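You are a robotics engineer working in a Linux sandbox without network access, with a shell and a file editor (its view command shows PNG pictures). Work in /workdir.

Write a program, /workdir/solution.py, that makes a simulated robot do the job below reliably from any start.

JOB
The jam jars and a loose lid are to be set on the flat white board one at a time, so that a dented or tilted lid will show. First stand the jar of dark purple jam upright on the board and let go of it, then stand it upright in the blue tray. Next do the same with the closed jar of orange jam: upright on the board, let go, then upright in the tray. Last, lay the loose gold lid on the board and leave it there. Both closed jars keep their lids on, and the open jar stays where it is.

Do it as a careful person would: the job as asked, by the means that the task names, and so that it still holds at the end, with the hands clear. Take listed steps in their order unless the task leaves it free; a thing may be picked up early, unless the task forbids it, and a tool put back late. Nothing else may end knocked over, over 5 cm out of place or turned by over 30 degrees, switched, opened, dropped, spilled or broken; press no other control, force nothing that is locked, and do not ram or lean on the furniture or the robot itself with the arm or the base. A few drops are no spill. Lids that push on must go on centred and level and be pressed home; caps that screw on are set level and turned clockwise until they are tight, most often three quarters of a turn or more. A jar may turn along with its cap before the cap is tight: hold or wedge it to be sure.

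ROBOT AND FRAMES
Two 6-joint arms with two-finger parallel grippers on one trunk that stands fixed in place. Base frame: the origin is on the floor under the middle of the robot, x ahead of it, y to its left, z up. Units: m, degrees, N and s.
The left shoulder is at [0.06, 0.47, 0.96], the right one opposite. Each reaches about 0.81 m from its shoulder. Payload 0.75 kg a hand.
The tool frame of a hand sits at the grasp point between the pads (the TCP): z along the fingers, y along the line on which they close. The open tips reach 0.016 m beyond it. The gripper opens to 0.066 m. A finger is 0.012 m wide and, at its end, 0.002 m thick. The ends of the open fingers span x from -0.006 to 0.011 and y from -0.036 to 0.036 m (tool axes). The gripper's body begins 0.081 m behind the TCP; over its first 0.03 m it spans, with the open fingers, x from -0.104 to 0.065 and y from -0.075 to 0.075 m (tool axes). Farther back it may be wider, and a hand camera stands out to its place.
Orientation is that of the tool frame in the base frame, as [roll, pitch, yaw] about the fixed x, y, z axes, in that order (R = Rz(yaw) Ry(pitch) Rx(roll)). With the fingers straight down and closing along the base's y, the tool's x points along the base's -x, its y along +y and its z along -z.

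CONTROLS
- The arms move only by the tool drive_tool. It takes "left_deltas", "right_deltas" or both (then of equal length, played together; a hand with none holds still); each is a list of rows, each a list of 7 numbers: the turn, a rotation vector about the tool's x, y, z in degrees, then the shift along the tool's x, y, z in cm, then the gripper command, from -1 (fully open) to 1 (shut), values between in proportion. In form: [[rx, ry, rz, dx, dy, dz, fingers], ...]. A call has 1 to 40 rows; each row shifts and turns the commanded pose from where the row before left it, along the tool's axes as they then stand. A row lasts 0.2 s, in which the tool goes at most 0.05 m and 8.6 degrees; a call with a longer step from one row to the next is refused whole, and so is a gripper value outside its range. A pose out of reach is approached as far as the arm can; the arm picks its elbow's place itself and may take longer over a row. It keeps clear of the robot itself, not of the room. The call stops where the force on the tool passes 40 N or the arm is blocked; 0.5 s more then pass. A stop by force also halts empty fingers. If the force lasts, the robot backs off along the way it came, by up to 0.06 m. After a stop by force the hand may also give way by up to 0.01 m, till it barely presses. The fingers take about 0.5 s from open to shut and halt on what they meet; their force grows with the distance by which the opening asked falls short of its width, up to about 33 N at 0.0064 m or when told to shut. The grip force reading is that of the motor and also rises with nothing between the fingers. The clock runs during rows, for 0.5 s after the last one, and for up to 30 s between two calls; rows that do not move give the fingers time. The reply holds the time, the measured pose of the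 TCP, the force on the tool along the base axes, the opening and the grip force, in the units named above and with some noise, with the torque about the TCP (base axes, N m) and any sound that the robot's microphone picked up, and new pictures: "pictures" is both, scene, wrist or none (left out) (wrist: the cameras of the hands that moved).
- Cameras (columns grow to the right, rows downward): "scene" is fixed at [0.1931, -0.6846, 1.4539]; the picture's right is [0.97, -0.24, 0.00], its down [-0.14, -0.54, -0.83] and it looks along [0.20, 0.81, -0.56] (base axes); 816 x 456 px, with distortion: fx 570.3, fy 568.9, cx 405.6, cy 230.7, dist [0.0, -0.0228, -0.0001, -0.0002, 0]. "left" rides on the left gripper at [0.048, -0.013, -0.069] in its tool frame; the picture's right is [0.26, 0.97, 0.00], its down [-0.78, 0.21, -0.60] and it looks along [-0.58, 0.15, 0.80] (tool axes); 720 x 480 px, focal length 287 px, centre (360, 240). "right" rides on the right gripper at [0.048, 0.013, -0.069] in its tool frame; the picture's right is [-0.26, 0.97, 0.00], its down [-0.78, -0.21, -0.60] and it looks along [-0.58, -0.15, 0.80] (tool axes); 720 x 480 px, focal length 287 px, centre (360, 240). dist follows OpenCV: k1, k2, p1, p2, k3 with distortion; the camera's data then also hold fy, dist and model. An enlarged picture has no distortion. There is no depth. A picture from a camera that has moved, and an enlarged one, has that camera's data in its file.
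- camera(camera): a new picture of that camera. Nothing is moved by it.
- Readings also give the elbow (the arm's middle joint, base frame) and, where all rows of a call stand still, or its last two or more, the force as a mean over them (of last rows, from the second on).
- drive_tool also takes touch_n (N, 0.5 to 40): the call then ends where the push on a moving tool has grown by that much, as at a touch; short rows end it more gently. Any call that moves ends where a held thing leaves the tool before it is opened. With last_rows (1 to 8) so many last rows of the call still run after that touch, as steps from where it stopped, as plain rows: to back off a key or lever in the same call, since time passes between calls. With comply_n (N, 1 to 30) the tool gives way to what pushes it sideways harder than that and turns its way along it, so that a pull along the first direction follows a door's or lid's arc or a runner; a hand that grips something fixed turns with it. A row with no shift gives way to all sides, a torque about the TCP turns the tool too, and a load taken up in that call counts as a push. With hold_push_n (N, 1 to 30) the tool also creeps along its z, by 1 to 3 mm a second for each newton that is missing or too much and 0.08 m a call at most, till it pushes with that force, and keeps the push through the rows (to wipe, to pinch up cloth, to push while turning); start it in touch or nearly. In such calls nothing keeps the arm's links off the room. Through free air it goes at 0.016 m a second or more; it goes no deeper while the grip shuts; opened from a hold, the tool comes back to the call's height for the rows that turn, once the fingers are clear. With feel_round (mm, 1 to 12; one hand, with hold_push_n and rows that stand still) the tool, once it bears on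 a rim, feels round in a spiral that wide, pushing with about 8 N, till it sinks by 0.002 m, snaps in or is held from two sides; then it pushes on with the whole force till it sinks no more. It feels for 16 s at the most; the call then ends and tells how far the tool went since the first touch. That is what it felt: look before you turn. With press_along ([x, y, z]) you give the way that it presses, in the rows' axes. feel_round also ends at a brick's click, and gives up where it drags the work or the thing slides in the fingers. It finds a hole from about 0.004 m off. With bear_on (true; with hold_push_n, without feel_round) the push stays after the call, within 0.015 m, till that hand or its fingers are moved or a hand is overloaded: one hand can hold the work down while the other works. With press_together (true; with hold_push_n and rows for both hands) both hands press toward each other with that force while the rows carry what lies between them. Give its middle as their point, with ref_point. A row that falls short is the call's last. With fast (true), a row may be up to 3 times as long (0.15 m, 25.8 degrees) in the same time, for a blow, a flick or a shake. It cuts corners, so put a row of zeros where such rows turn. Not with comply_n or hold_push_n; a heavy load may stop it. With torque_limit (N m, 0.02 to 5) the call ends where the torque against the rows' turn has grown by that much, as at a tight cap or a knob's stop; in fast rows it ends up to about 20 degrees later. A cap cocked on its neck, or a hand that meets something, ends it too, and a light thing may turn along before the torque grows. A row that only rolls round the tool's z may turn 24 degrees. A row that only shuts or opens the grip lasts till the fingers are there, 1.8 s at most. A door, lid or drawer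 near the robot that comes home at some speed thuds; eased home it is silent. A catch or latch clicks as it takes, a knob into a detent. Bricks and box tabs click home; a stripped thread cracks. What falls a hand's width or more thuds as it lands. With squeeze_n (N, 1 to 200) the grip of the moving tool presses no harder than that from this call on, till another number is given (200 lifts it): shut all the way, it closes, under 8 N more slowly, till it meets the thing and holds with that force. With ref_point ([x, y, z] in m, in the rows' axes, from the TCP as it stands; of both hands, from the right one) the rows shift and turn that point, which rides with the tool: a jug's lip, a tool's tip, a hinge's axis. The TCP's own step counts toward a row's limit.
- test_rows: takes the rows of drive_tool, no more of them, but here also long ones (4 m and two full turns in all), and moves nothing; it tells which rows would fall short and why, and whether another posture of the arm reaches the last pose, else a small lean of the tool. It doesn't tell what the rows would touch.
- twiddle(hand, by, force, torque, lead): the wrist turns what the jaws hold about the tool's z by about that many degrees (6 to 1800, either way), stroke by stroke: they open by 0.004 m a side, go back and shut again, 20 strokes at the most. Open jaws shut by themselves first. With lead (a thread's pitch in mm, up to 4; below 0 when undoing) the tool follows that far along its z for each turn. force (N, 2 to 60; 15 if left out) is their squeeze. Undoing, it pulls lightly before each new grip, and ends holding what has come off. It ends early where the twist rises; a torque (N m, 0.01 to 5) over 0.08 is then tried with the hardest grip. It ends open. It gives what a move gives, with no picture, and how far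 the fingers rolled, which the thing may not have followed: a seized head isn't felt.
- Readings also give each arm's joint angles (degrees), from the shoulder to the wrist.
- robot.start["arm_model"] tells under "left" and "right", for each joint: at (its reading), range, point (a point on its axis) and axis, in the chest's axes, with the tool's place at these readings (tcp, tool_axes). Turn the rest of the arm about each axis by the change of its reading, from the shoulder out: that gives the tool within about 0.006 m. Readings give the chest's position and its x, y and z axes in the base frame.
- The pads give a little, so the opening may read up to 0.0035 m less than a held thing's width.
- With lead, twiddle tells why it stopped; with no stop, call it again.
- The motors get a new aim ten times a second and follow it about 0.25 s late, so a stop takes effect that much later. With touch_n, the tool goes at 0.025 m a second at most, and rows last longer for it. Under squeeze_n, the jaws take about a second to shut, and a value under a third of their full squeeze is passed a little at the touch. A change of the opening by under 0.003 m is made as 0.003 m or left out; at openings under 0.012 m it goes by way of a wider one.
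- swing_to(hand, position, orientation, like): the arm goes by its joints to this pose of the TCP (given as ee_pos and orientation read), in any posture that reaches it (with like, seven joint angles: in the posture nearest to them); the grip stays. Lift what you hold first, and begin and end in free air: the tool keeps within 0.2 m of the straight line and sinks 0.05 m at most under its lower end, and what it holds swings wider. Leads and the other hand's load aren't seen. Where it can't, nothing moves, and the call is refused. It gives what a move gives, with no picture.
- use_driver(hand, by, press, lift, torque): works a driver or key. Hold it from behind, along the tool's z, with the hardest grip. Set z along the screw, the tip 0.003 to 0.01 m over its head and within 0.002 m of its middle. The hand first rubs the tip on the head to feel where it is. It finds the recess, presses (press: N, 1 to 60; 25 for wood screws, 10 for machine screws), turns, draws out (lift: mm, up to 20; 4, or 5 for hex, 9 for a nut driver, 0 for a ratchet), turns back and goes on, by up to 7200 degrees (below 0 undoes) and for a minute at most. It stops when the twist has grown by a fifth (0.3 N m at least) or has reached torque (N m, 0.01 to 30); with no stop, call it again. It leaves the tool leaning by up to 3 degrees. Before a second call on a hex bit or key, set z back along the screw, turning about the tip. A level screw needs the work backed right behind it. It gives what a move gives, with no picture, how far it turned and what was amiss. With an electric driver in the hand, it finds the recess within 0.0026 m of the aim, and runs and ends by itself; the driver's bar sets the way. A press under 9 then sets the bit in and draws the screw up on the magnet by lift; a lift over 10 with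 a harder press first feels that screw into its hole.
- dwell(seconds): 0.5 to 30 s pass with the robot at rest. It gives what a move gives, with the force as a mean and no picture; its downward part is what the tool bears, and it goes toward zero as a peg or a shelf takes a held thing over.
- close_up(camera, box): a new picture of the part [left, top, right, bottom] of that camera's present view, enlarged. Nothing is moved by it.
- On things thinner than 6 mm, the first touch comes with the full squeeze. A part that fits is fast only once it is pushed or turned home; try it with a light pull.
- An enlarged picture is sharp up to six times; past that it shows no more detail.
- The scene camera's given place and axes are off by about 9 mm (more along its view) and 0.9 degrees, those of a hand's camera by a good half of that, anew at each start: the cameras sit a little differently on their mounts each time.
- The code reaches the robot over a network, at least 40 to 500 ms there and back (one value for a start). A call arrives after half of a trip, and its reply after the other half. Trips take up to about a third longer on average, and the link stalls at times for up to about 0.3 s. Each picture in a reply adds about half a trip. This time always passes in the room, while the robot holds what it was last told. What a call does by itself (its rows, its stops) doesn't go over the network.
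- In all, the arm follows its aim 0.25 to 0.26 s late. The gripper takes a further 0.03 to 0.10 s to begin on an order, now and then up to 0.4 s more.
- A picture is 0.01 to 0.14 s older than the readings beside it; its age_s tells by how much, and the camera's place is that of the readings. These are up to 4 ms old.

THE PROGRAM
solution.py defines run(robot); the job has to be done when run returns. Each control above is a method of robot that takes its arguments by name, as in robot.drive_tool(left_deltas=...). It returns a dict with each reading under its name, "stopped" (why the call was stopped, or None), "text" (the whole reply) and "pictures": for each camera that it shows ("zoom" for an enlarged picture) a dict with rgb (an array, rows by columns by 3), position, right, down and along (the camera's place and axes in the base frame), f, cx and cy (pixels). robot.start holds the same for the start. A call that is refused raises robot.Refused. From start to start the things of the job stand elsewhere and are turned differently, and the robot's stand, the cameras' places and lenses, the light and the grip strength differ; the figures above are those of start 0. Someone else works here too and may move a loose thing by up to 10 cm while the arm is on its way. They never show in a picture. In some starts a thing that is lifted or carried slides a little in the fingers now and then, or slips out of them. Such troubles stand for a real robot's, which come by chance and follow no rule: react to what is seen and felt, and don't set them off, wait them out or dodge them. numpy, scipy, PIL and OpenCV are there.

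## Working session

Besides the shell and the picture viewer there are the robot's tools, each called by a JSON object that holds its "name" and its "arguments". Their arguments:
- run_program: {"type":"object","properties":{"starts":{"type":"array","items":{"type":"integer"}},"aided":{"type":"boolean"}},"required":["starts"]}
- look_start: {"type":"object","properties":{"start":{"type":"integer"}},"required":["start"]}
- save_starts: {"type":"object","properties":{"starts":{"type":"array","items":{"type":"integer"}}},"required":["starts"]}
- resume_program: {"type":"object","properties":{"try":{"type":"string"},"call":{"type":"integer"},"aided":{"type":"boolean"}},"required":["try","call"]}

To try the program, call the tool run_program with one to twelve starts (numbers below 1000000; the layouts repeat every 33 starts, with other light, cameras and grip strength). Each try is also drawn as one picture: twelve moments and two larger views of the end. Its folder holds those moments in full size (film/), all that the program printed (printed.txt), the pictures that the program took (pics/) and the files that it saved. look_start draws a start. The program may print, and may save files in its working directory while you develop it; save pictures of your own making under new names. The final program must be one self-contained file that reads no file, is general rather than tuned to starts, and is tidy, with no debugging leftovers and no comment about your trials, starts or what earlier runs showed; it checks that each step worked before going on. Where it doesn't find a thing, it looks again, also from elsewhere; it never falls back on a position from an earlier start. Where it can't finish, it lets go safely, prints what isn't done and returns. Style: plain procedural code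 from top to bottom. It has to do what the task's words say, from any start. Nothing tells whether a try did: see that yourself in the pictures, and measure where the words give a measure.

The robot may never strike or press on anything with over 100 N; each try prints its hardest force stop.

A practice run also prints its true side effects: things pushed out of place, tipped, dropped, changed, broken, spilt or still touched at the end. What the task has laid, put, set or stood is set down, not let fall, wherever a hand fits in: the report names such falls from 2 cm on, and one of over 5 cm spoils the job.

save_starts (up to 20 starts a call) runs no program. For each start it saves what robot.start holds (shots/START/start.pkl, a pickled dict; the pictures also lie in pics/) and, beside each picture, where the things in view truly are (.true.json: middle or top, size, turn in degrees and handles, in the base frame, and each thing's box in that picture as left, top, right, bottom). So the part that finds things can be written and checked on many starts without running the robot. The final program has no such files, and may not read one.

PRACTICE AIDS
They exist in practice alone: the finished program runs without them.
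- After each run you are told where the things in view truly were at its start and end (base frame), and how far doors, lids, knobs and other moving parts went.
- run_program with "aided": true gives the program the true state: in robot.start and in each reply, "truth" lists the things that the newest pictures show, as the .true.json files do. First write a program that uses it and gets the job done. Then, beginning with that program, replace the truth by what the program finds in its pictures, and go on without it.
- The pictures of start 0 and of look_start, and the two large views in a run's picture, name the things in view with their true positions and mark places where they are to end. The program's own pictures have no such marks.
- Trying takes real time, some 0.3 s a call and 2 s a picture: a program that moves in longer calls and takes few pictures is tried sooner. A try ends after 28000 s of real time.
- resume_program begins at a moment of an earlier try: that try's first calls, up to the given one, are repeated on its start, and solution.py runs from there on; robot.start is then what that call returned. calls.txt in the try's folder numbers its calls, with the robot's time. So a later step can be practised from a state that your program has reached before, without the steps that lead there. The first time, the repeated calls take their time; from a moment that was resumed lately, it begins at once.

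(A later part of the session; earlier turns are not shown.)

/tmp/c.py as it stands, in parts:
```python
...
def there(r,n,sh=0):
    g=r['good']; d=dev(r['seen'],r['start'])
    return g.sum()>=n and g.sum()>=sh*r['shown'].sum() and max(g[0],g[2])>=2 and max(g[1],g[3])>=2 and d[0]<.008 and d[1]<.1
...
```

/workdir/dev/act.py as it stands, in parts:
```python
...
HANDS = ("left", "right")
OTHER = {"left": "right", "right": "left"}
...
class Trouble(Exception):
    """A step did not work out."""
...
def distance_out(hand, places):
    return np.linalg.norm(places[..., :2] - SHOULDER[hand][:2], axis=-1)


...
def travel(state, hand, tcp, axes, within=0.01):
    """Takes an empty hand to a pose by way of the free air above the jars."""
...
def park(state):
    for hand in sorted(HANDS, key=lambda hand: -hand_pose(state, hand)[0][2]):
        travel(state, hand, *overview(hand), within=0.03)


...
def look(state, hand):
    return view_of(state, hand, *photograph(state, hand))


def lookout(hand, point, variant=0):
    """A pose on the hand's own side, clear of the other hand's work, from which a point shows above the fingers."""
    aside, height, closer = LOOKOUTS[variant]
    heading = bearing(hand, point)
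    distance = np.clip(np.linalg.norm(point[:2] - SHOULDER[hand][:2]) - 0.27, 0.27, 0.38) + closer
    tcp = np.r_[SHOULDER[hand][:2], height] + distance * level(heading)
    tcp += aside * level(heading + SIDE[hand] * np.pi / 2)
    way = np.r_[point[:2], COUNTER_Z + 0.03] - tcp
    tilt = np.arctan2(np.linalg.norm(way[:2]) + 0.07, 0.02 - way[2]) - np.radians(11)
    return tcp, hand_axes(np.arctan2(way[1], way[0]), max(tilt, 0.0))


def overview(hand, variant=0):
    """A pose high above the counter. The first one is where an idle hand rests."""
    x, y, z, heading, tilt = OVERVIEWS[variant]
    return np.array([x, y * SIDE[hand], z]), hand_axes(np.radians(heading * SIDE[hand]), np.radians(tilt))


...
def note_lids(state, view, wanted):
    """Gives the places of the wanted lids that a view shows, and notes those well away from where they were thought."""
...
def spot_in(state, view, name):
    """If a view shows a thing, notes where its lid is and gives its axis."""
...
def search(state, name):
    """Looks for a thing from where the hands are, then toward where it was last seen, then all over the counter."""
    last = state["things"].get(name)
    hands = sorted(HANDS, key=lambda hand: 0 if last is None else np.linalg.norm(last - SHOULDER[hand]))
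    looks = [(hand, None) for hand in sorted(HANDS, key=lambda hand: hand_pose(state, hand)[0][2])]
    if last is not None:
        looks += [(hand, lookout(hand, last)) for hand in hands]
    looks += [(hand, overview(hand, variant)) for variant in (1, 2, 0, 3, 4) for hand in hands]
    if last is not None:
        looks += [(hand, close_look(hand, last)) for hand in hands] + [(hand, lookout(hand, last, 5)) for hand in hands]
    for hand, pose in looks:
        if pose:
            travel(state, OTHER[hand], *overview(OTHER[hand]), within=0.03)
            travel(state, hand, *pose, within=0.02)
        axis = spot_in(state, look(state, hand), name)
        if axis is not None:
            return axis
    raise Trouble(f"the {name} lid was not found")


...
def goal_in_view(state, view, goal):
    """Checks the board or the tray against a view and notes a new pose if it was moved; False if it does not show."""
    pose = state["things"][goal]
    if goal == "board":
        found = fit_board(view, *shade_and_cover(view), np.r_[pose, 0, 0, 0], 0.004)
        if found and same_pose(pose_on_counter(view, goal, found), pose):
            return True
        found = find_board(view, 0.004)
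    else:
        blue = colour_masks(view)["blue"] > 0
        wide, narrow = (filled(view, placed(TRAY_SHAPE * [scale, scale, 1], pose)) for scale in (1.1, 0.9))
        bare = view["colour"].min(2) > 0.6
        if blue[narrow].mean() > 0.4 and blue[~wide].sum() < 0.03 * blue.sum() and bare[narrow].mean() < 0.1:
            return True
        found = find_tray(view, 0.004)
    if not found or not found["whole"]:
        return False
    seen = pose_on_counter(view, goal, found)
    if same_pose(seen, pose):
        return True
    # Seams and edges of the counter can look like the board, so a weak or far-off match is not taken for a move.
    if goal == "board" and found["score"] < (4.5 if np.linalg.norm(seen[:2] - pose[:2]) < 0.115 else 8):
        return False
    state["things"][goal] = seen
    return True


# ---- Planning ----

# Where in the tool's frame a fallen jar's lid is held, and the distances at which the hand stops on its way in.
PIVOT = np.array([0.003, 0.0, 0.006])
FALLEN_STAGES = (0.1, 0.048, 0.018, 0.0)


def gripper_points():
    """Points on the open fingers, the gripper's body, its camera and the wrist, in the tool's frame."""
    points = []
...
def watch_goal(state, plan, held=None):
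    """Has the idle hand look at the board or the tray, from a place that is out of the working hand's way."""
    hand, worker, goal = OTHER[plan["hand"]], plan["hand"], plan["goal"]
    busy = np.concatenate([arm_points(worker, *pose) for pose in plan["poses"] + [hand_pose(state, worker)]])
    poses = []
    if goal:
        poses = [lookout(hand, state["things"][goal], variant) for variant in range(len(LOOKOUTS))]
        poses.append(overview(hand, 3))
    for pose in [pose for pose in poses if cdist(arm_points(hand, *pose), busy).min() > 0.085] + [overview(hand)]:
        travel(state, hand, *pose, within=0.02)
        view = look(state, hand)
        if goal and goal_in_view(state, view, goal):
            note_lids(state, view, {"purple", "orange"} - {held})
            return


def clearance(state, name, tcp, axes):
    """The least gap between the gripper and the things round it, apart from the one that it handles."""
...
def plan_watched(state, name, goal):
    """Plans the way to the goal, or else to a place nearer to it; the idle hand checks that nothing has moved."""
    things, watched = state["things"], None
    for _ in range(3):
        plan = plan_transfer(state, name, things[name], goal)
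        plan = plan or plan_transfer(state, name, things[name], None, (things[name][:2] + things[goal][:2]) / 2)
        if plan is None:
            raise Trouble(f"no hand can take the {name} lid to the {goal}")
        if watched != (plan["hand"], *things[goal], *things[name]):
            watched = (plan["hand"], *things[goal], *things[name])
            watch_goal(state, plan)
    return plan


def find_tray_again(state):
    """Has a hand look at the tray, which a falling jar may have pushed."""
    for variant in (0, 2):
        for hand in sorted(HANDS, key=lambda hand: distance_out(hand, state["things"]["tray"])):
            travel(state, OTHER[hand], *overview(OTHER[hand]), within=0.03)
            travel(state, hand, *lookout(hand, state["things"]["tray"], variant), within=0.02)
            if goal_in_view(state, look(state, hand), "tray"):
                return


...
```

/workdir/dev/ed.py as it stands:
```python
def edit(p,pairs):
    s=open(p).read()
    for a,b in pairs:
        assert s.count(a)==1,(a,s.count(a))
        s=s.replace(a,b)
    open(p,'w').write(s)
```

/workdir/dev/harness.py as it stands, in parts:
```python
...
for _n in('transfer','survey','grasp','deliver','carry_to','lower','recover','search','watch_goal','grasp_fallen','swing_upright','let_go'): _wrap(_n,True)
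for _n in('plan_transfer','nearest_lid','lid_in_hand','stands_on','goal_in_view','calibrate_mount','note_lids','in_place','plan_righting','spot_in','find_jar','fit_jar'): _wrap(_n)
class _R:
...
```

```bash
cd /workdir && cat dev/mock.py; cat build.sh
```

```text
"""logic test: ideal arms, truth vision. usage: mock.py layout[:event] ...  events: m<name> (moved at approach), s (slip), g<goal> (goal moved in carry)"""
import sys; sys.path.insert(0,'/workdir/dev')
from plans import true_things,start_truth,pickle,np,load_code
from lag import fk,JJ
from scipy.spatial.transform import Rotation
import time
def trial(s,ev='',seed=0,verbose=False):
    g=load_code(); rng=np.random.default_rng(seed); st0=pickle.load(open(f'/workdir/shots/{s}/start.pkl','rb')); W=true_things(start_truth(s)); W.setdefault('open',np.array([.6,-.25,.939])); turn=g['turn']; CZ=g['COUNTER_Z']; H=g['HEIGHT']
    A={h:dict(q=np.array(st0[h+'_joint angles'],float),qc=np.array(st0[h+'_joint angles'],float),cmd=g['tool_pose'](st0,h),held=None,gap=.066,F=0) for h in g['HANDS']}; hist=[]; N=dict(calls=0,ev=[e for e in ev.split(',') if e],maxq=0,minbend=99,hits=set())
    sup=lambda p:g['support_height']({'things':W},p)
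    AX={n:np.array([0,0,1.]) for n in (*H,'open')}
    def tip(n):
        base=W[n].copy()
        for it in range(3000):
            a=rng.uniform(0,6.28); ax=g['level'](a); mid=base+np.r_[rng.normal(0,.015+it*2e-5,2),0]+.05*ax
            P=mid+np.linspace(-.05,.05,7)[:,None]*ax; side=np.cross([0,0,1],ax); Q=np.r_[P+.03*side,P-.03*side,P]
            it_=g['inside']({'things':W},'tray',Q); ob=g['inside']({'things':W},'board',P)
            if mid[0]<.3 or (it_.min()<.004 and it_.max()>0): continue
            if ob.max()>-.02 and ob[2:5].min()<.005: continue
            if any(np.linalg.norm((Q-W[o])[:,:2],axis=1).min()<.04 for o in W if o!=n and o not in('board','tray')): continue
            W[n]=mid+.047*ax; W[n][2]=CZ+sup(mid)+.036; AX[n]=ax; hist.append(f'TIP{np.round(W[n][:2],2).tolist()}@{np.degrees(a):.0f}'); return
    def shift(n):
        for _ in range(300):
            a=rng.uniform(0,6.28); p=W[n].copy(); p[:2]+=rng.uniform(.05,.1)*np.array([np.cos(a),np.sin(a)])
            r={'board':.075,'tray':.15}.get(n,.04)
            if p[0]>.3 and all((g['inside']({'things':W},o,p)<-r-.005) if o in('board','tray') else np.linalg.norm(W[o][:2]-p[:2])>r+.045 for o in W if o!=n):
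                if n in H: p[2]=CZ+sup(p)+H[n]
                W[n]=p; hist.append(f'MOVED {n}'); return
    class R:
        start=st0
        class Refused(Exception): pass
        def drive_tool(self,squeeze_n=None,**k):
            (key,rows),=k.items(); h=key.split('_')[0]; a=A[h]; m=st0['arm_model'][h]; p,T=a['cmd']; N['calls']+=1; assert 1<=len(rows)<=40
            for r in np.array(rows):
                assert np.linalg.norm(r[:3])<=8.6 and np.linalg.norm(r[3:6])<=5,r
                p=p+T@r[3:6]/100; T=T@turn(np.radians(r[:3])); a['F']=0
                def ik(q,want,T):
                    for it in range(4):
                        pc,Tc,J=fk(m,q); e=np.r_[want-pc,Rotation.from_matrix(T@Tc.T).as_rotvec()]; J=J[:,JJ]
                        q[JJ]+=np.degrees(np.linalg.solve(J.T@J+1e-5*np.eye(6),J.T@e))
                ik(a['qc'],p,T); b=np.degrees(g['SLACK'])*1.15; a['q']=np.clip(a['q'],a['qc']-b,a['qc']+b)
                if a['held'] and squeeze_n and squeeze_n<10: AX[a['held'][0]]=np.array([0,0,1.])
                if a['held'] and AX[a['held'][0]][2]>.9:
                    pc,Tc,_=fk(m,a['q']); n,loc=a['held']; c=pc+Tc@loc; low=CZ+sup(c)+H[n]-c[2]
                    if low>0: ik(a['q'],pc+[0,0,low],Tc); a['F']=5+500*low
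                N['maxq']=max(N['maxq'],abs(a['q'][4]),abs(a['q'][6])); pc,Tc,_=fk(m,a['q'])
                if a['held']: W[a['held'][0]]=pc+Tc@a['held'][1]
                P=pc+g['GRIPPER']@Tc.T
                for n in g['JARS']:
                    d=(P-W[n])@g['jar_axes'](AX[n])
                    if AX[n][2]<.9 and a['held']: continue
                    pen=np.maximum(np.linalg.norm(d[:,:2],axis=1)-np.where(d[:,2]>-.018,.03,.036),np.abs(d[:,2]+.0465)-.0535)
                    if pen.min()<-0.001:
                        import traceback; fr=[f.name for f in traceback.extract_stack() if f.filename=='code'][1:-3]
                        N['hits'].add((n,len(hist),'>'.join(fr[1:]),round(-pen.min()*1000),tuple((g['GRIPPER'][pen.argmin()]*1000).round().astype(int).tolist())))
                    if a['held'] and a['held'][0]!=n and np.linalg.norm((W[a['held'][0]]-W[n])[:2])<.066 and W[a['held'][0]][2]-H[a['held'][0]]<W[n][2]+.007: N['hits'].add('carried>'+n)
            a['cmd']=p,T
            def drop(w):
                n=a['held'][0]; z=CZ+sup(W[n])+H[n]; hist.append(f"{w} {n[0]}>{ {0:'c',.016:'B',.004:'T'}[sup(W[n])]}{(W[n][2]-z)*1000:.0f}"); W[n][2]=z; a['held']=None
            if r[6]>-.9 and a['gap']>.065:
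                a['gap']=0
                for n in H:
                    loc=Tc.T@(W[n]-pc)
                    if np.linalg.norm(loc-[0,0,.006])<.012: a['held']=n,loc*[1,0,1]; a['gap']=.06; hist.append(h[0]); a['since']=N['calls']
            if r[6]<-.9:
                a['gap']=.066
                if a['held']: drop('put')
            for e in N['ev'][:1]:
                if e[0]=='m' and not a['held'] and np.linalg.norm(pc-W[e[1:]])<.12: shift(e[1:]); N['ev'].pop(0)
                if e[0]=='o' and pc[2]<1.0: shift(e[1:]); N['ev'].pop(0)
                if a['held'] and N['calls']-a['since']>=8:
                    if e[0]=='s' and a['held'][0]==e[1:]: drop('SLIP'); a['gap']=0; N['ev'].pop(0)
                    if e[0]=='t' and a['held'][0]==e[1:] and N['calls']-a['since']>=8+seed%12 and len([x for x in hist if x in 'lr'])>=(1,2)[seed%2]+2*(e[1]=='o'): drop('SLIP'); tip(e[1:]); a['gap']=0; N['ev'].pop(0)
                    if e[0]=='g' and (e[1:]=='board')==(sum(x=='l' or x=='r' for x in hist)%2==1): shift(e[1:]); N['ev'].pop(0)
            return {h+'_ee_pos':pc.tolist(),h+'_orientation':Rotation.from_matrix(Tc).as_euler('xyz',degrees=True).tolist(),h+'_joint angles':a['q'].tolist(),h+'_finger_gap':a['gap'],h+'_force':[0,0,a['F']],'stopped':None}
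    def look(state,h):
        g['drive'](state,h,np.zeros((1,6))); p,T=g['hand_pose'](state,h); sg=-g['SIDE'][h]
        return dict(tcp=p,tool=T,position=p+T@[.048,.013*sg,-.069],axes=np.array([[-.26*sg,.97,0],[-.78,-.21*sg,-.6],[-.58,-.15*sg,.8]])@T.T,f=287,centre=np.array([360,240]))
    def vis(v,p): u=g['project'](v,p); return 30<u[0]<690 and 20<u[1]<300 and np.linalg.norm(p-v['position'])<.6
    def goal_in_view(state,v,goal):
        if not vis(v,np.r_[W[goal][:2],CZ]): return False
        if np.linalg.norm(W[goal]-state['things'][goal])>.008: state['things'][goal]=W[goal].copy()
        return True
    def jar(v,n):
        sg=W[n]-v['position']; sg/=np.linalg.norm(sg)
        return dict(centre=W[n].copy(),axis=AX[n].copy(),jam=1,score=1) if vis(v,W[n]) and sg@AX[n]<.7 else None
    def survey(state): state['things'].update({k:v.copy() for k,v in W.items()}); g['park'](state)
    g.update(look=look,survey=survey,goal_in_view=goal_in_view,fit_lid=lambda *a:None,goldness=lambda *a:0,free_pixels=lambda *a:np.zeros(1),
      find_open_jar=lambda v,c:W['open'].copy() if vis(v,W['open']) else None,
      find_lids=lambda v:[dict(centre=W[n].copy(),axis=np.array([0,0,1.]),fit=1,seen=1,kind=n) for n in H if vis(v,W[n]) and AX[n][2]>.9],
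      evidence_for=lambda st,v,n,r=0:n, fit_jar=lambda v,n,c,ax:jar(v,n) if np.linalg.norm(c-W[n])<.03 else None, find_jar=jar,print=lambda t:hist.append('<'+t.replace('Trying again: ','')+'>'))
    t=time.time(); g['run'](R())
    print(s,ev,' '.join(hist),'| calls',N['calls'],'maxq',round(N['maxq']),'HITS '+str(N['hits']) if N['hits'] else '',f'{time.time()-t:.0f}s')
if __name__=='__main__':
    for a in sys.argv[1:]:
        a=a.split(':')+['','0']; trial(int(a[0]),a[1],int(a[2] or 0))
#!/bin/bash
cd /workdir; cat dev/vision.py dev/act.py > solution.py; [ -n "$1" ] && cat dev/harness.py >> solution.py; [ "$1" = drop ] && cat dev/drop.py >> solution.py; python3 -m py_compile solution.py
```

```bash
cd /workdir && cp dev/act.py dev/act_016.py && cp dev/vision.py dev/vision_016.py && cat > /tmp/bd.py <<'EOF'
import glob,re,numpy as np
for f in sorted(glob.glob('runs/01[1-6]_start*/trace.txt')):
    P=[]
    for l in open(f):
        m=re.search(r'^(\S+) +TRUTH.*mel (\[[^\]]*\])',l)
        if m: P.append((float(m.group(1)),np.array(eval(m.group(2)))))
    jumps=[(t,round(np.linalg.norm(p-q)*1000)) for (s,q),(t,p) in zip(P,P[1:]) if np.linalg.norm(p-q)>.005]
    if jumps: print(f.split('/')[1],jumps)
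EOF
python3 /tmp/bd.py
```

```text
016_start100 [(335.6, 12)]
016_start101 [(572.5, 671), (573.6, 199), (762.9, 9)]
016_start106 [(264.9, 6)]
016_start111 [(96.0, 11)]
016_start115 [(108.6, 5), (300.5, 10)]
016_start127 [(214.1, 117)]
```

```bash
cd /workdir && cat > /tmp/e17.py <<'EOF'
from ed import edit
edit('dev/act.py',[
('''    """Has the idle hand look at the board or the tray, from a place that is out of the working hand's way."""''',
 '''    """Takes the idle hand to a place out of the working hand's way, and tells whether it sees the goal from there."""'''),
('''            note_lids(state, view, {"purple", "orange"} - {held})
            return

''','''            note_lids(state, view, {"purple", "orange"} - {held})
            return True
    return False

'''),
('''            watch_goal(state, plan)
    return plan


def find_tray_again(state):
    """Has a hand look at the tray, which a falling jar may have pushed."""
    for variant in (0, 2):
        for hand in sorted(HANDS, key=lambda hand: distance_out(hand, state["things"]["tray"])):
            travel(state, OTHER[hand], *overview(OTHER[hand]), within=0.03)
            travel(state, hand, *lookout(hand, state["things"]["tray"], variant), within=0.02)
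            if goal_in_view(state, look(state, hand), "tray"):
                return
''','''            if not watch_goal(state, plan) and plan["goal"]:
                if not search_goal(state, goal):
                    raise Trouble(f"the {goal} was not found")
                park(state)
    return plan
'''),
('''    state["things"][goal] = seen
    return True

''','''    state["things"][goal] = seen
    return True


def search_goal(state, goal):
    """Looks for the board or the tray where it was last seen, then all over the counter. Tells whether it was found."""
    last = state["things"][goal]
    hands = sorted(HANDS, key=lambda hand: distance_out(hand, last))
    looks = [(hand, lookout(hand, last, variant)) for variant in (0, 2) for hand in hands]
    looks += [(hand, overview(hand, variant)) for variant in (1, 3, 4) for hand in hands]
    return any(goal_in_view(state, look_from(state, hand, pose), goal) for hand, pose in looks)

'''),
('''        if pose:
            travel(state, OTHER[hand], *overview(OTHER[hand]), within=0.03)
            travel(state, hand, *pose, within=0.02)
        axis = spot_in(state, look(state, hand), name)
''','''        axis = spot_in(state, look_from(state, hand, pose) if pose else look(state, hand), name)
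'''),
('''def lookout(hand, point, variant=0):''','''def look_from(state, hand, pose):
    """A view from a pose, with the other hand at rest."""
    travel(state, OTHER[hand], *overview(OTHER[hand]), within=0.03)
    travel(state, hand, *pose, within=0.02)
    return look(state, hand)


def lookout(hand, point, variant=0):'''),
('''                find_tray_again(state)
''','''                # A falling jar may have pushed the board or the tray.
                search_goal(state, "board")
                search_goal(state, "tray")
'''),
])
EOF
PYTHONPATH=dev python3 /tmp/e17.py && sed -i "s/'in_place','plan_righting'/'in_place','search_goal','plan_righting'/" dev/harness.py && python3 - <<'EOF'
import re
p='/workdir/dev/mock.py'; s=open(p).read()
if "e[0]=='x'" not in s:
    s=s.replace("                if e[0]=='o' and pc[2]<1.0:","                if e[0]=='x' and sum(x in ('l','r') for x in hist)==4 and not a['held']: W['board']=np.array([-1.,0,0]); hist.append('BOARD GONE'); N['ev'].pop(0)\n                if e[0]=='o' and pc[2]<1.0:")
    open(p,'w').write(s)
EOF
./build.sh && python3 dev/lint.py; (python3 dev/mock.py 0 1:x 2:x 3:mboard 4:gboard 5:gtray 6:tpurple:1 7:torange:2 8:spurple 9:mloose 10:oboard 11:otray 2>&1 | cut -c1-400)
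```

```text
unused top ['run']
undefined top d0
undefined top r0
undefined top d1
undefined top r1
0  l put p>B-0 l put p>T-0 r put o>B0 l put o>T0 r put l>B0 <Done.> | calls 219 maxq 57  3s
1 x l put p>B0 l put p>T0 r put o>B0 l BOARD GONE put o>T-0 <the board was not found> <the board was not found> <Stopped: the board was not found> <Not done: the loose lid to the board> | calls 314 maxq 83  4s
2 x l put p>B0 l put p>T0 r put o>B0 l BOARD GONE put o>T-0 <the board was not found> <the board was not found> <Stopped: the board was not found> <Not done: the loose lid to the board> | calls 331 maxq 116  4s
3 mboard l put p>B0 l put p>T0 r put o>B-0 l put o>T-0 r put l>B-0 <Done.> | calls 241 maxq 85  3s
4 gboard l MOVED board put p>B0 l put p>T0 r put o>B0 l put o>T0 r put l>B0 <Done.> | calls 295 maxq 67  4s
5 gtray l put p>B-0 l MOVED tray put p>T-0 r put o>B-0 r put o>T-0 r put l>B-0 <Done.> | calls 234 maxq 107  4s
6 tpurple l put p>B0 l SLIP p>T50 TIP[0.63, 0.07]@341 <the purple lid slipped out of the fingers> <no hand can reach the lid of the fallen purple jar> <no hand can reach the lid of the fallen purple jar> <Stopped: no hand can reach the lid of the fallen purple jar> <Not done: the purple jar to the tray> <Not done: the orange jar to the board> <Not done: the orange jar to the tray> <Not done: the l
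7 torange l put p>B0 l put p>T0 r SLIP o>c31 TIP[0.5, 0.13]@33 <the right hand lost what it held> l put o>c0 l put o>B0 l put o>T0 l put l>B-0 <Done.> | calls 325 maxq 128  5s
8 spurple l SLIP p>c30 <the left hand lost what it held> r put p>B0 l put p>T0 r put o>B-0 r put o>T0 r put l>B-0 <Done.> | calls 249 maxq 59  4s
9 mloose l put p>B0 l put p>T0 r put o>B0 l put o>T-0 MOVED loose <the loose lid is not where it was> r put l>B0 <Done.> | calls 236 maxq 59  4s
10 oboard MOVED board l put p>B-0 l put p>T0 r put o>B-0 r put o>T-0 r put l>B-0 <Done.> | calls 229 maxq 59  3s
11 otray MOVED tray l put p>B-0 l put p>T-0 l put o>B-0 l put o>T-0 r put l>B-0 <Done.> | calls 258 maxq 110  3s
```

```bash
cd /workdir && sed -n 1,250p solution.py; grep -nE "open\(|pickle|truth|start [0-9]|trial|TODO|debug" solution.py; awk 'length>120' solution.py | wc -l; wc -l solution.py
```

```text
"""Stands the purple and then the orange jar on the board and in the tray, and lays the loose lid on the board.

Everything is found with the two hand cameras. The jars are wider than the jaws, so they are held by their lids.
One hand works while the other watches the goal. Lengths are in metres and angles in radians, in the base frame.
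"""
import cv2
import numpy as np
from scipy.ndimage import map_coordinates, maximum_filter1d
from scipy.optimize import least_squares, minimize
from scipy.spatial.distance import cdist
from scipy.spatial.transform import Rotation

# Sizes of the things and of the fingers. A jar or the loose lid is placed by the middle of its lid.
COUNTER_Z = 0.839
LID_RADIUS, LID_HEIGHT = 0.0305, 0.014
JAR_RADIUS, JAR_LID_Z = 0.036, 0.100
BOARD_SIZE = np.array([0.144, 0.083, 0.016])
TRAY_SIZE = np.array([0.200, 0.260, 0.040])
FINGER_TIP = np.array([[13.8, 45.4, -8.8], [9.1, 33.4, 16.2], [-1.0, 33.1, 15.6], [-9.9, 35.5, -9.4]]) / 1000
OPEN_GAP = 0.066
NEAR = 0.135  # a lid within this range of a camera is about to be between the fingers
UP = np.array([0.0, 0.0, 1.0])


# ---- Pictures ----

def turn(vector):
    return Rotation.from_rotvec(vector).as_matrix()


def tool_pose(reading, hand):
    axes = Rotation.from_euler("xyz", reading[hand + "_orientation"], degrees=True).as_matrix()
    return np.array(reading[hand + "_ee_pos"], float), axes


def make_view(picture, reading, hand, mount):
    """A picture, white-balanced on its pale surfaces, with the poses of its camera and hand."""
    rgb = picture["rgb"].astype(np.float32)
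    pixels = rgb[: rgb.shape[0] // 2 : 3, ::3].reshape(-1, 3)
    pale = pixels[(pixels.max(1) < 250) & (pixels.min(1) > 0.5 * pixels.max(1))]
    if len(pale) < 50:
        pale = pixels
    white = np.median(pale[pale.sum(1) >= np.percentile(pale.sum(1), 60)], axis=0) + 1
    tcp, tool = tool_pose(reading, hand)
    u, _, vt = np.linalg.svd(np.array([picture["right"], picture["down"], picture["along"]], float))
    return {"colour": rgb / white, "position": np.array(picture["position"]) + tool @ mount, "axes": u @ vt,
            "f": picture["f"], "centre": np.array([picture["cx"], picture["cy"]]),
            "tcp": tcp, "tool": tool, "gap": reading[hand + "_finger_gap"]}


def project(view, points):
    local = (points - view["position"]) @ view["axes"].T
    return view["f"] * local[..., :2] / np.maximum(local[..., 2:], 0.005) + view["centre"]


def rays(view, pixels):
    flat = (np.asarray(pixels, float) - view["centre"]) / view["f"]
    return np.concatenate([flat, np.ones(flat.shape[:-1] + (1,))], axis=-1) @ view["axes"]


def on_level(view, pixels, z):
    """Where the rays through pixels meet a level plane."""
    direction = rays(view, pixels)
    return view["position"] + direction * (z - view["position"][2]) / np.minimum(direction[..., 2:], -0.02)


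def sample(image, pixels):
    return map_coordinates(image, [pixels[..., 1] - 0.5, pixels[..., 0] - 0.5], order=1, mode="nearest")


def finger_outlines(view):
    """Pixels of both fingertips' outlines: along one edge, across the end and back along the other edge."""
    tip = FINGER_TIP + [0, (view["gap"] - OPEN_GAP) / 2, 0]
    return [project(view, view["tcp"] + (tip * [1, side, 1]) @ view["tool"].T) for side in (-1, 1)]


def free_pixels(view, margin=4):
    """Where the picture shows the room, and not the fingers or its own border."""
    free = np.zeros(view["colour"].shape[:2], np.uint8)
    free[2:-2, 2:-2] = 1
    for a2, a, b, b2 in finger_outlines(view):
        outline = np.int32([a + 12 * (a2 - a), a, b, b + 12 * (b2 - b)])
        cv2.fillPoly(free, [outline], 0)
        cv2.polylines(free, [outline], True, 0, 2 * margin)
    return free


def hue_saturation_value(view, blur=0.9):
    smooth = cv2.GaussianBlur(view["colour"], (0, 0), blur)
    r, g, b = smooth[..., 0], smooth[..., 1], smooth[..., 2]
    value = smooth.max(2)
    return np.degrees(np.arctan2(np.sqrt(3) * (g - b), 2 * r - g - b)), (value - smooth.min(2)) / (value + 0.04), value


def colour_masks(view):
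    hue, saturation, value = hue_saturation_value(view)
    free = free_pixels(view, 1) > 0
    masks = {"gold": (hue > 33) & (hue < 62) & (saturation > 0.33),
             "orange": (hue > 5) & (hue <= 33) & (saturation > 0.42),
             "blue": (hue > -160) & (hue < -125) & (saturation > 0.35),
             "purple": (hue > -125) & (hue < -20) & (saturation > 0.12) & (value < 0.6)}
    return {name: (mask & free).astype(np.uint8) for name, mask in masks.items()}


def goldness(view, near):
    """How much each pixel looks like a gold lid, from 0 to 1. A near lid's top may mirror grey, and is filled in."""
    hue, saturation, _ = hue_saturation_value(view, 1.5 if near else 0.9)
    gold = np.interp(hue, (29, 37, 60, 75), (0, 1, 1, 0)) * np.interp(saturation, (0.14, 0.42), (0, 1))
    return cv2.morphologyEx(gold, cv2.MORPH_CLOSE, np.ones((25, 1))) if near else gold


def edge_samples(corners, counts):
    """Points along a polyline, and their unit normals that point away from its middle."""
    points, normals = [], []
    for a, b, count in zip(corners[:-1], corners[1:], counts):
        normal = np.array([b[1] - a[1], a[0] - b[0]]) / (np.linalg.norm(b - a) + 1e-9)
        normal *= np.sign(normal @ ((a + b) / 2 - corners.mean(0)))
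        points.append(a + np.linspace(0.12, 0.88, count)[:, None] * (b - a))
        normals.append(np.tile(normal, (count, 1)))
    return np.concatenate(points), np.concatenate(normals)


def calibrate_mount(views):
    """Shift of a camera on its mount (tool axes), from where its own fingertips show; and the share of them seen."""
    view = views[0]
    bright = np.max([v["colour"].mean(2) for v in views], axis=0)
    bright = cv2.GaussianBlur(bright, (0, 0), 1.0)

    def outline(shift):
        shifted = dict(view, position=view["position"] + view["tool"] @ shift)
        parts = [edge_samples(corners, (12, 12, 12)) for corners in finger_outlines(shifted)]
        return np.concatenate([p[0] for p in parts]), np.concatenate([p[1] for p in parts])

    grid = np.mgrid[-48:49:2, -48:49:2].reshape(2, -1).T[:, None]
    logarithm = np.log(cv2.GaussianBlur(bright, (0, 0), 1.5) + 0.05)
    best = (-np.inf, None, None)
    for depth in np.arange(-0.014, 0.0141, 0.002):
        shift = depth * view["tool"].T @ view["axes"][2]
        points, normals = outline(shift)
        step = sample(logarithm, points + grid + 3 * normals) - sample(logarithm, points + grid - 3 * normals)
        score = np.clip(step, -0.5, 0.8).mean(1)
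        if score.max() > best[0]:
            best = (score.max(), shift, points + grid[score.argmax()])
    shift = least_squares(lambda s: (outline(s)[0] - best[2]).ravel(), best[1], x_scale=1e-3).x
    for reach in (5, 3, 2):
        points, normals = outline(shift)
        offsets = np.arange(-reach, reach + 0.1, 0.25)
        line = points[:, None] + offsets[:, None] * normals[:, None]
        rise = sample(bright, line + normals[:, None] / 2) - sample(bright, line - normals[:, None] / 2)
        weight = np.maximum(rise - 0.6 * rise.max(1, keepdims=True), 0) + 1e-9
        found = points + normals * ((weight @ offsets) / weight.sum(1))[:, None]
        clear = rise.max(1) > 0.02
        fit = least_squares(lambda s: np.r_[clear * np.sum((outline(s)[0] - found) * normals, 1), s], shift,
                            x_scale=1e-3, loss="cauchy", f_scale=0.7)
        shift = fit.x
    return shift, np.mean(clear & (np.abs(fit.fun[:-3]) < 2.0))


# ---- Finding things in a picture ----

def in_work_area(place):
    return 0.2 < place[0] < 0.85 and abs(place[1]) < 0.5


def ring(radius, z, count=40):
    angle = np.arange(count) * 2 * np.pi / count
    return np.stack([radius * np.cos(angle), radius * np.sin(angle), np.full(count, z)], 1)


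def rectangle(size, z, radius=0.0):
    """Corners of a level rectangle about the origin, in order round it; with a radius they are rounded."""
    signs = np.array([[1, 1], [-1, 1], [-1, -1], [1, -1]])
    corners = signs * (np.asarray(size[:2]) / 2 - radius)
    if radius:
        corners = (corners[:, None] + ring(radius, 0, 12)[:, :2]).reshape(-1, 2)
    return np.c_[corners, np.full(len(corners), z)]


LID_SHAPE = np.r_[ring(0.0294, -0.007), ring(0.0294, 0.0063), ring(0.0287, 0.007)]
TRAY_SHAPE = np.r_[rectangle(TRAY_SIZE, TRAY_SIZE[2], 0.012), rectangle(TRAY_SIZE - 0.008, 0.0, 0.012)]
POSE_SCALE = (0.001, 0.001, 0.01, 0.001, 0.01, 0.01)

# A closed jar as a stack of cones: depth under the lid's middle and radius at both ends, and what shows there.
GOLD, LID_TOP, JAM, GLASS = 1, 2, 3, 4
JAR_PARTS = ((-0.0071, 0.027, -0.007, 0.027, LID_TOP), (-0.007, 0.0294, 0.007, 0.0294, GOLD),
             (0.007, 0.026, 0.016, 0.026, GLASS), (0.016, 0.025, 0.024, 0.031, JAM),
             (0.024, 0.031, 0.04, 0.0345, JAM), (0.04, 0.036, 0.088, 0.036, GLASS),
             (0.088, 0.034, 0.098, 0.033, JAM))
JAR_RINGS = np.array([np.r_[ring(r0, -d0, 20), ring(r1, -d1, 20)] for d0, r0, d1, r1, _ in JAR_PARTS])


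def beyond_outline(pixels, shape_pixels):
    """How far pixels lie outside the convex outline of a projected shape (below 0: inside)."""
    hull = shape_pixels[cv2.convexHull(shape_pixels.astype(np.float32), returnPoints=False)[:, 0]]
    side = np.roll(hull, -1, 0) - hull
    normal = np.c_[side[:, 1], -side[:, 0]] / (np.linalg.norm(side, axis=1, keepdims=True) + 1e-9)
    return (pixels @ normal.T - np.sum(normal * hull, 1)).max(1)


def blob_outlines(view, mask, least_area, trim=3):
    """For each patch of a mask: its area and those points of its border that no finger hides."""
    mask = cv2.morphologyEx(mask, cv2.MORPH_OPEN, cv2.getStructuringElement(cv2.MORPH_ELLIPSE, (trim, trim)))
    free = free_pixels(view)
    for contour in cv2.findContours(mask, cv2.RETR_EXTERNAL, cv2.CHAIN_APPROX_NONE)[0]:
        border = contour[:, 0]
        border = border[free[border[:, 1], border[:, 0]] > 0]
        if cv2.contourArea(contour) >= least_area and len(border) >= 20:
            yield contour[:, 0] + 0.5, border[:: 1 + len(border) // 150] + 0.5


def lid_guesses(view, golds, free):
    """Range, pixel and place, best first, of level lids that would cover a gold patch with little gold round it."""
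    circle = ring(0.0294, 0, 16)
    found = []
    for distance in 0.055 * 1.1 ** np.arange(29):
        gold, stride = golds[distance < NEAR], max(2, int(view["f"] * LID_RADIUS / distance / 7))
        pixels = np.argwhere((gold * free)[::stride, ::stride] > 0.5)[:, ::-1] * stride + 0.5
        sight = rays(view, pixels)
        centres = view["position"] + distance * sight / np.linalg.norm(sight, axis=1, keepdims=True)
        likely = (np.abs(centres[:, 2] - COUNTER_Z - 0.1) < 0.15) & (centres[:, 0] > 0.15)
        pixels, centres, sight = pixels[likely, None], centres[likely], sight[likely]
        rim = centres[:, None] + circle + np.sign(sight @ circle.T)[..., None] * UP * LID_HEIGHT / 2
        spokes = project(view, rim) - pixels
        inner, outer = (pixels + share * spokes for share in (0.8, 1.2))
        shown = sample(free, inner) * sample(free, outer)
        contrast = (sample(gold, inner) + sample(gold, pixels + 0.4 * spokes)) / 2 - sample(gold, outer)
        score = np.mean(shown * contrast + 0.35 * (1 - shown), axis=1)
        guesses = np.c_[score + 0.3 * (distance < NEAR), np.full(len(score), distance), pixels[:, 0], centres]
        found.append(guesses[score > 0.5])
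    found = np.concatenate(found)
    return found[np.argsort(-found[:, 0]), 1:]


def fit_lid(view, gold, free, centre):
    """Fits a lid's outline to the edge of the gold: its middle, its axis, and how much of the outline is borne out."""
    def shape(x):
        return project(view, LID_SHAPE @ turn([x[3], x[4], 0]).T + x[:3])

    x = np.r_[centre, 0, 0]
    for reach in (0.1, 0.05, 0.025):
        hull = cv2.convexHull(shape(x).astype(np.float32))[:, 0]
        hull, size = np.r_[hull, hull[:1]], np.ptp(hull, axis=0).max()
        length = np.r_[0, np.cumsum(np.linalg.norm(np.diff(hull, axis=0), axis=1))]
        points = np.stack([np.interp(np.arange(72) / 72 * length[-1], length, hull[:, k]) for k in (0, 1)], 1)
        tangent = np.roll(points, -1, 0) - np.roll(points, 1, 0)
        normals = tangent[:, ::-1] * [1, -1] / (np.linalg.norm(tangent, axis=1, keepdims=True) + 1e-9)
        offsets = np.linspace(-1, 1, 41) * max(reach * size, 2.5)
        lines = points[:, None] + offsets[:, None] * normals[:, None]
        step = sum(sample(gold, lines - width * normals[:, None]) - sample(gold, lines + width * normals[:, None])
                   for width in (0.7, 1.5, 1.5 + size / 60)) / 3
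0
1678 solution.py
```

```bash
cd /workdir && sed -i 's/For each patch of a mask: its area and those points of its border that no finger hides./For each patch of a mask: its border, and those points of it that no finger hides./' dev/vision.py && ./build.sh && cp solution.py dev/solution_017.py && cp dev/act.py dev/act_017.py && cp dev/vision.py dev/vision_017.py && md5sum solution.py && tail -5 solution.py && grep -c "_pk\|harness" solution.py
```

```text
c7eb0d3949af0935f6664c1e484c6d53  solution.py
        print("Done.")
    try:
        park(state)
    except Trouble as trouble:
        print(f"The hands are not parked: {trouble}")
0
```

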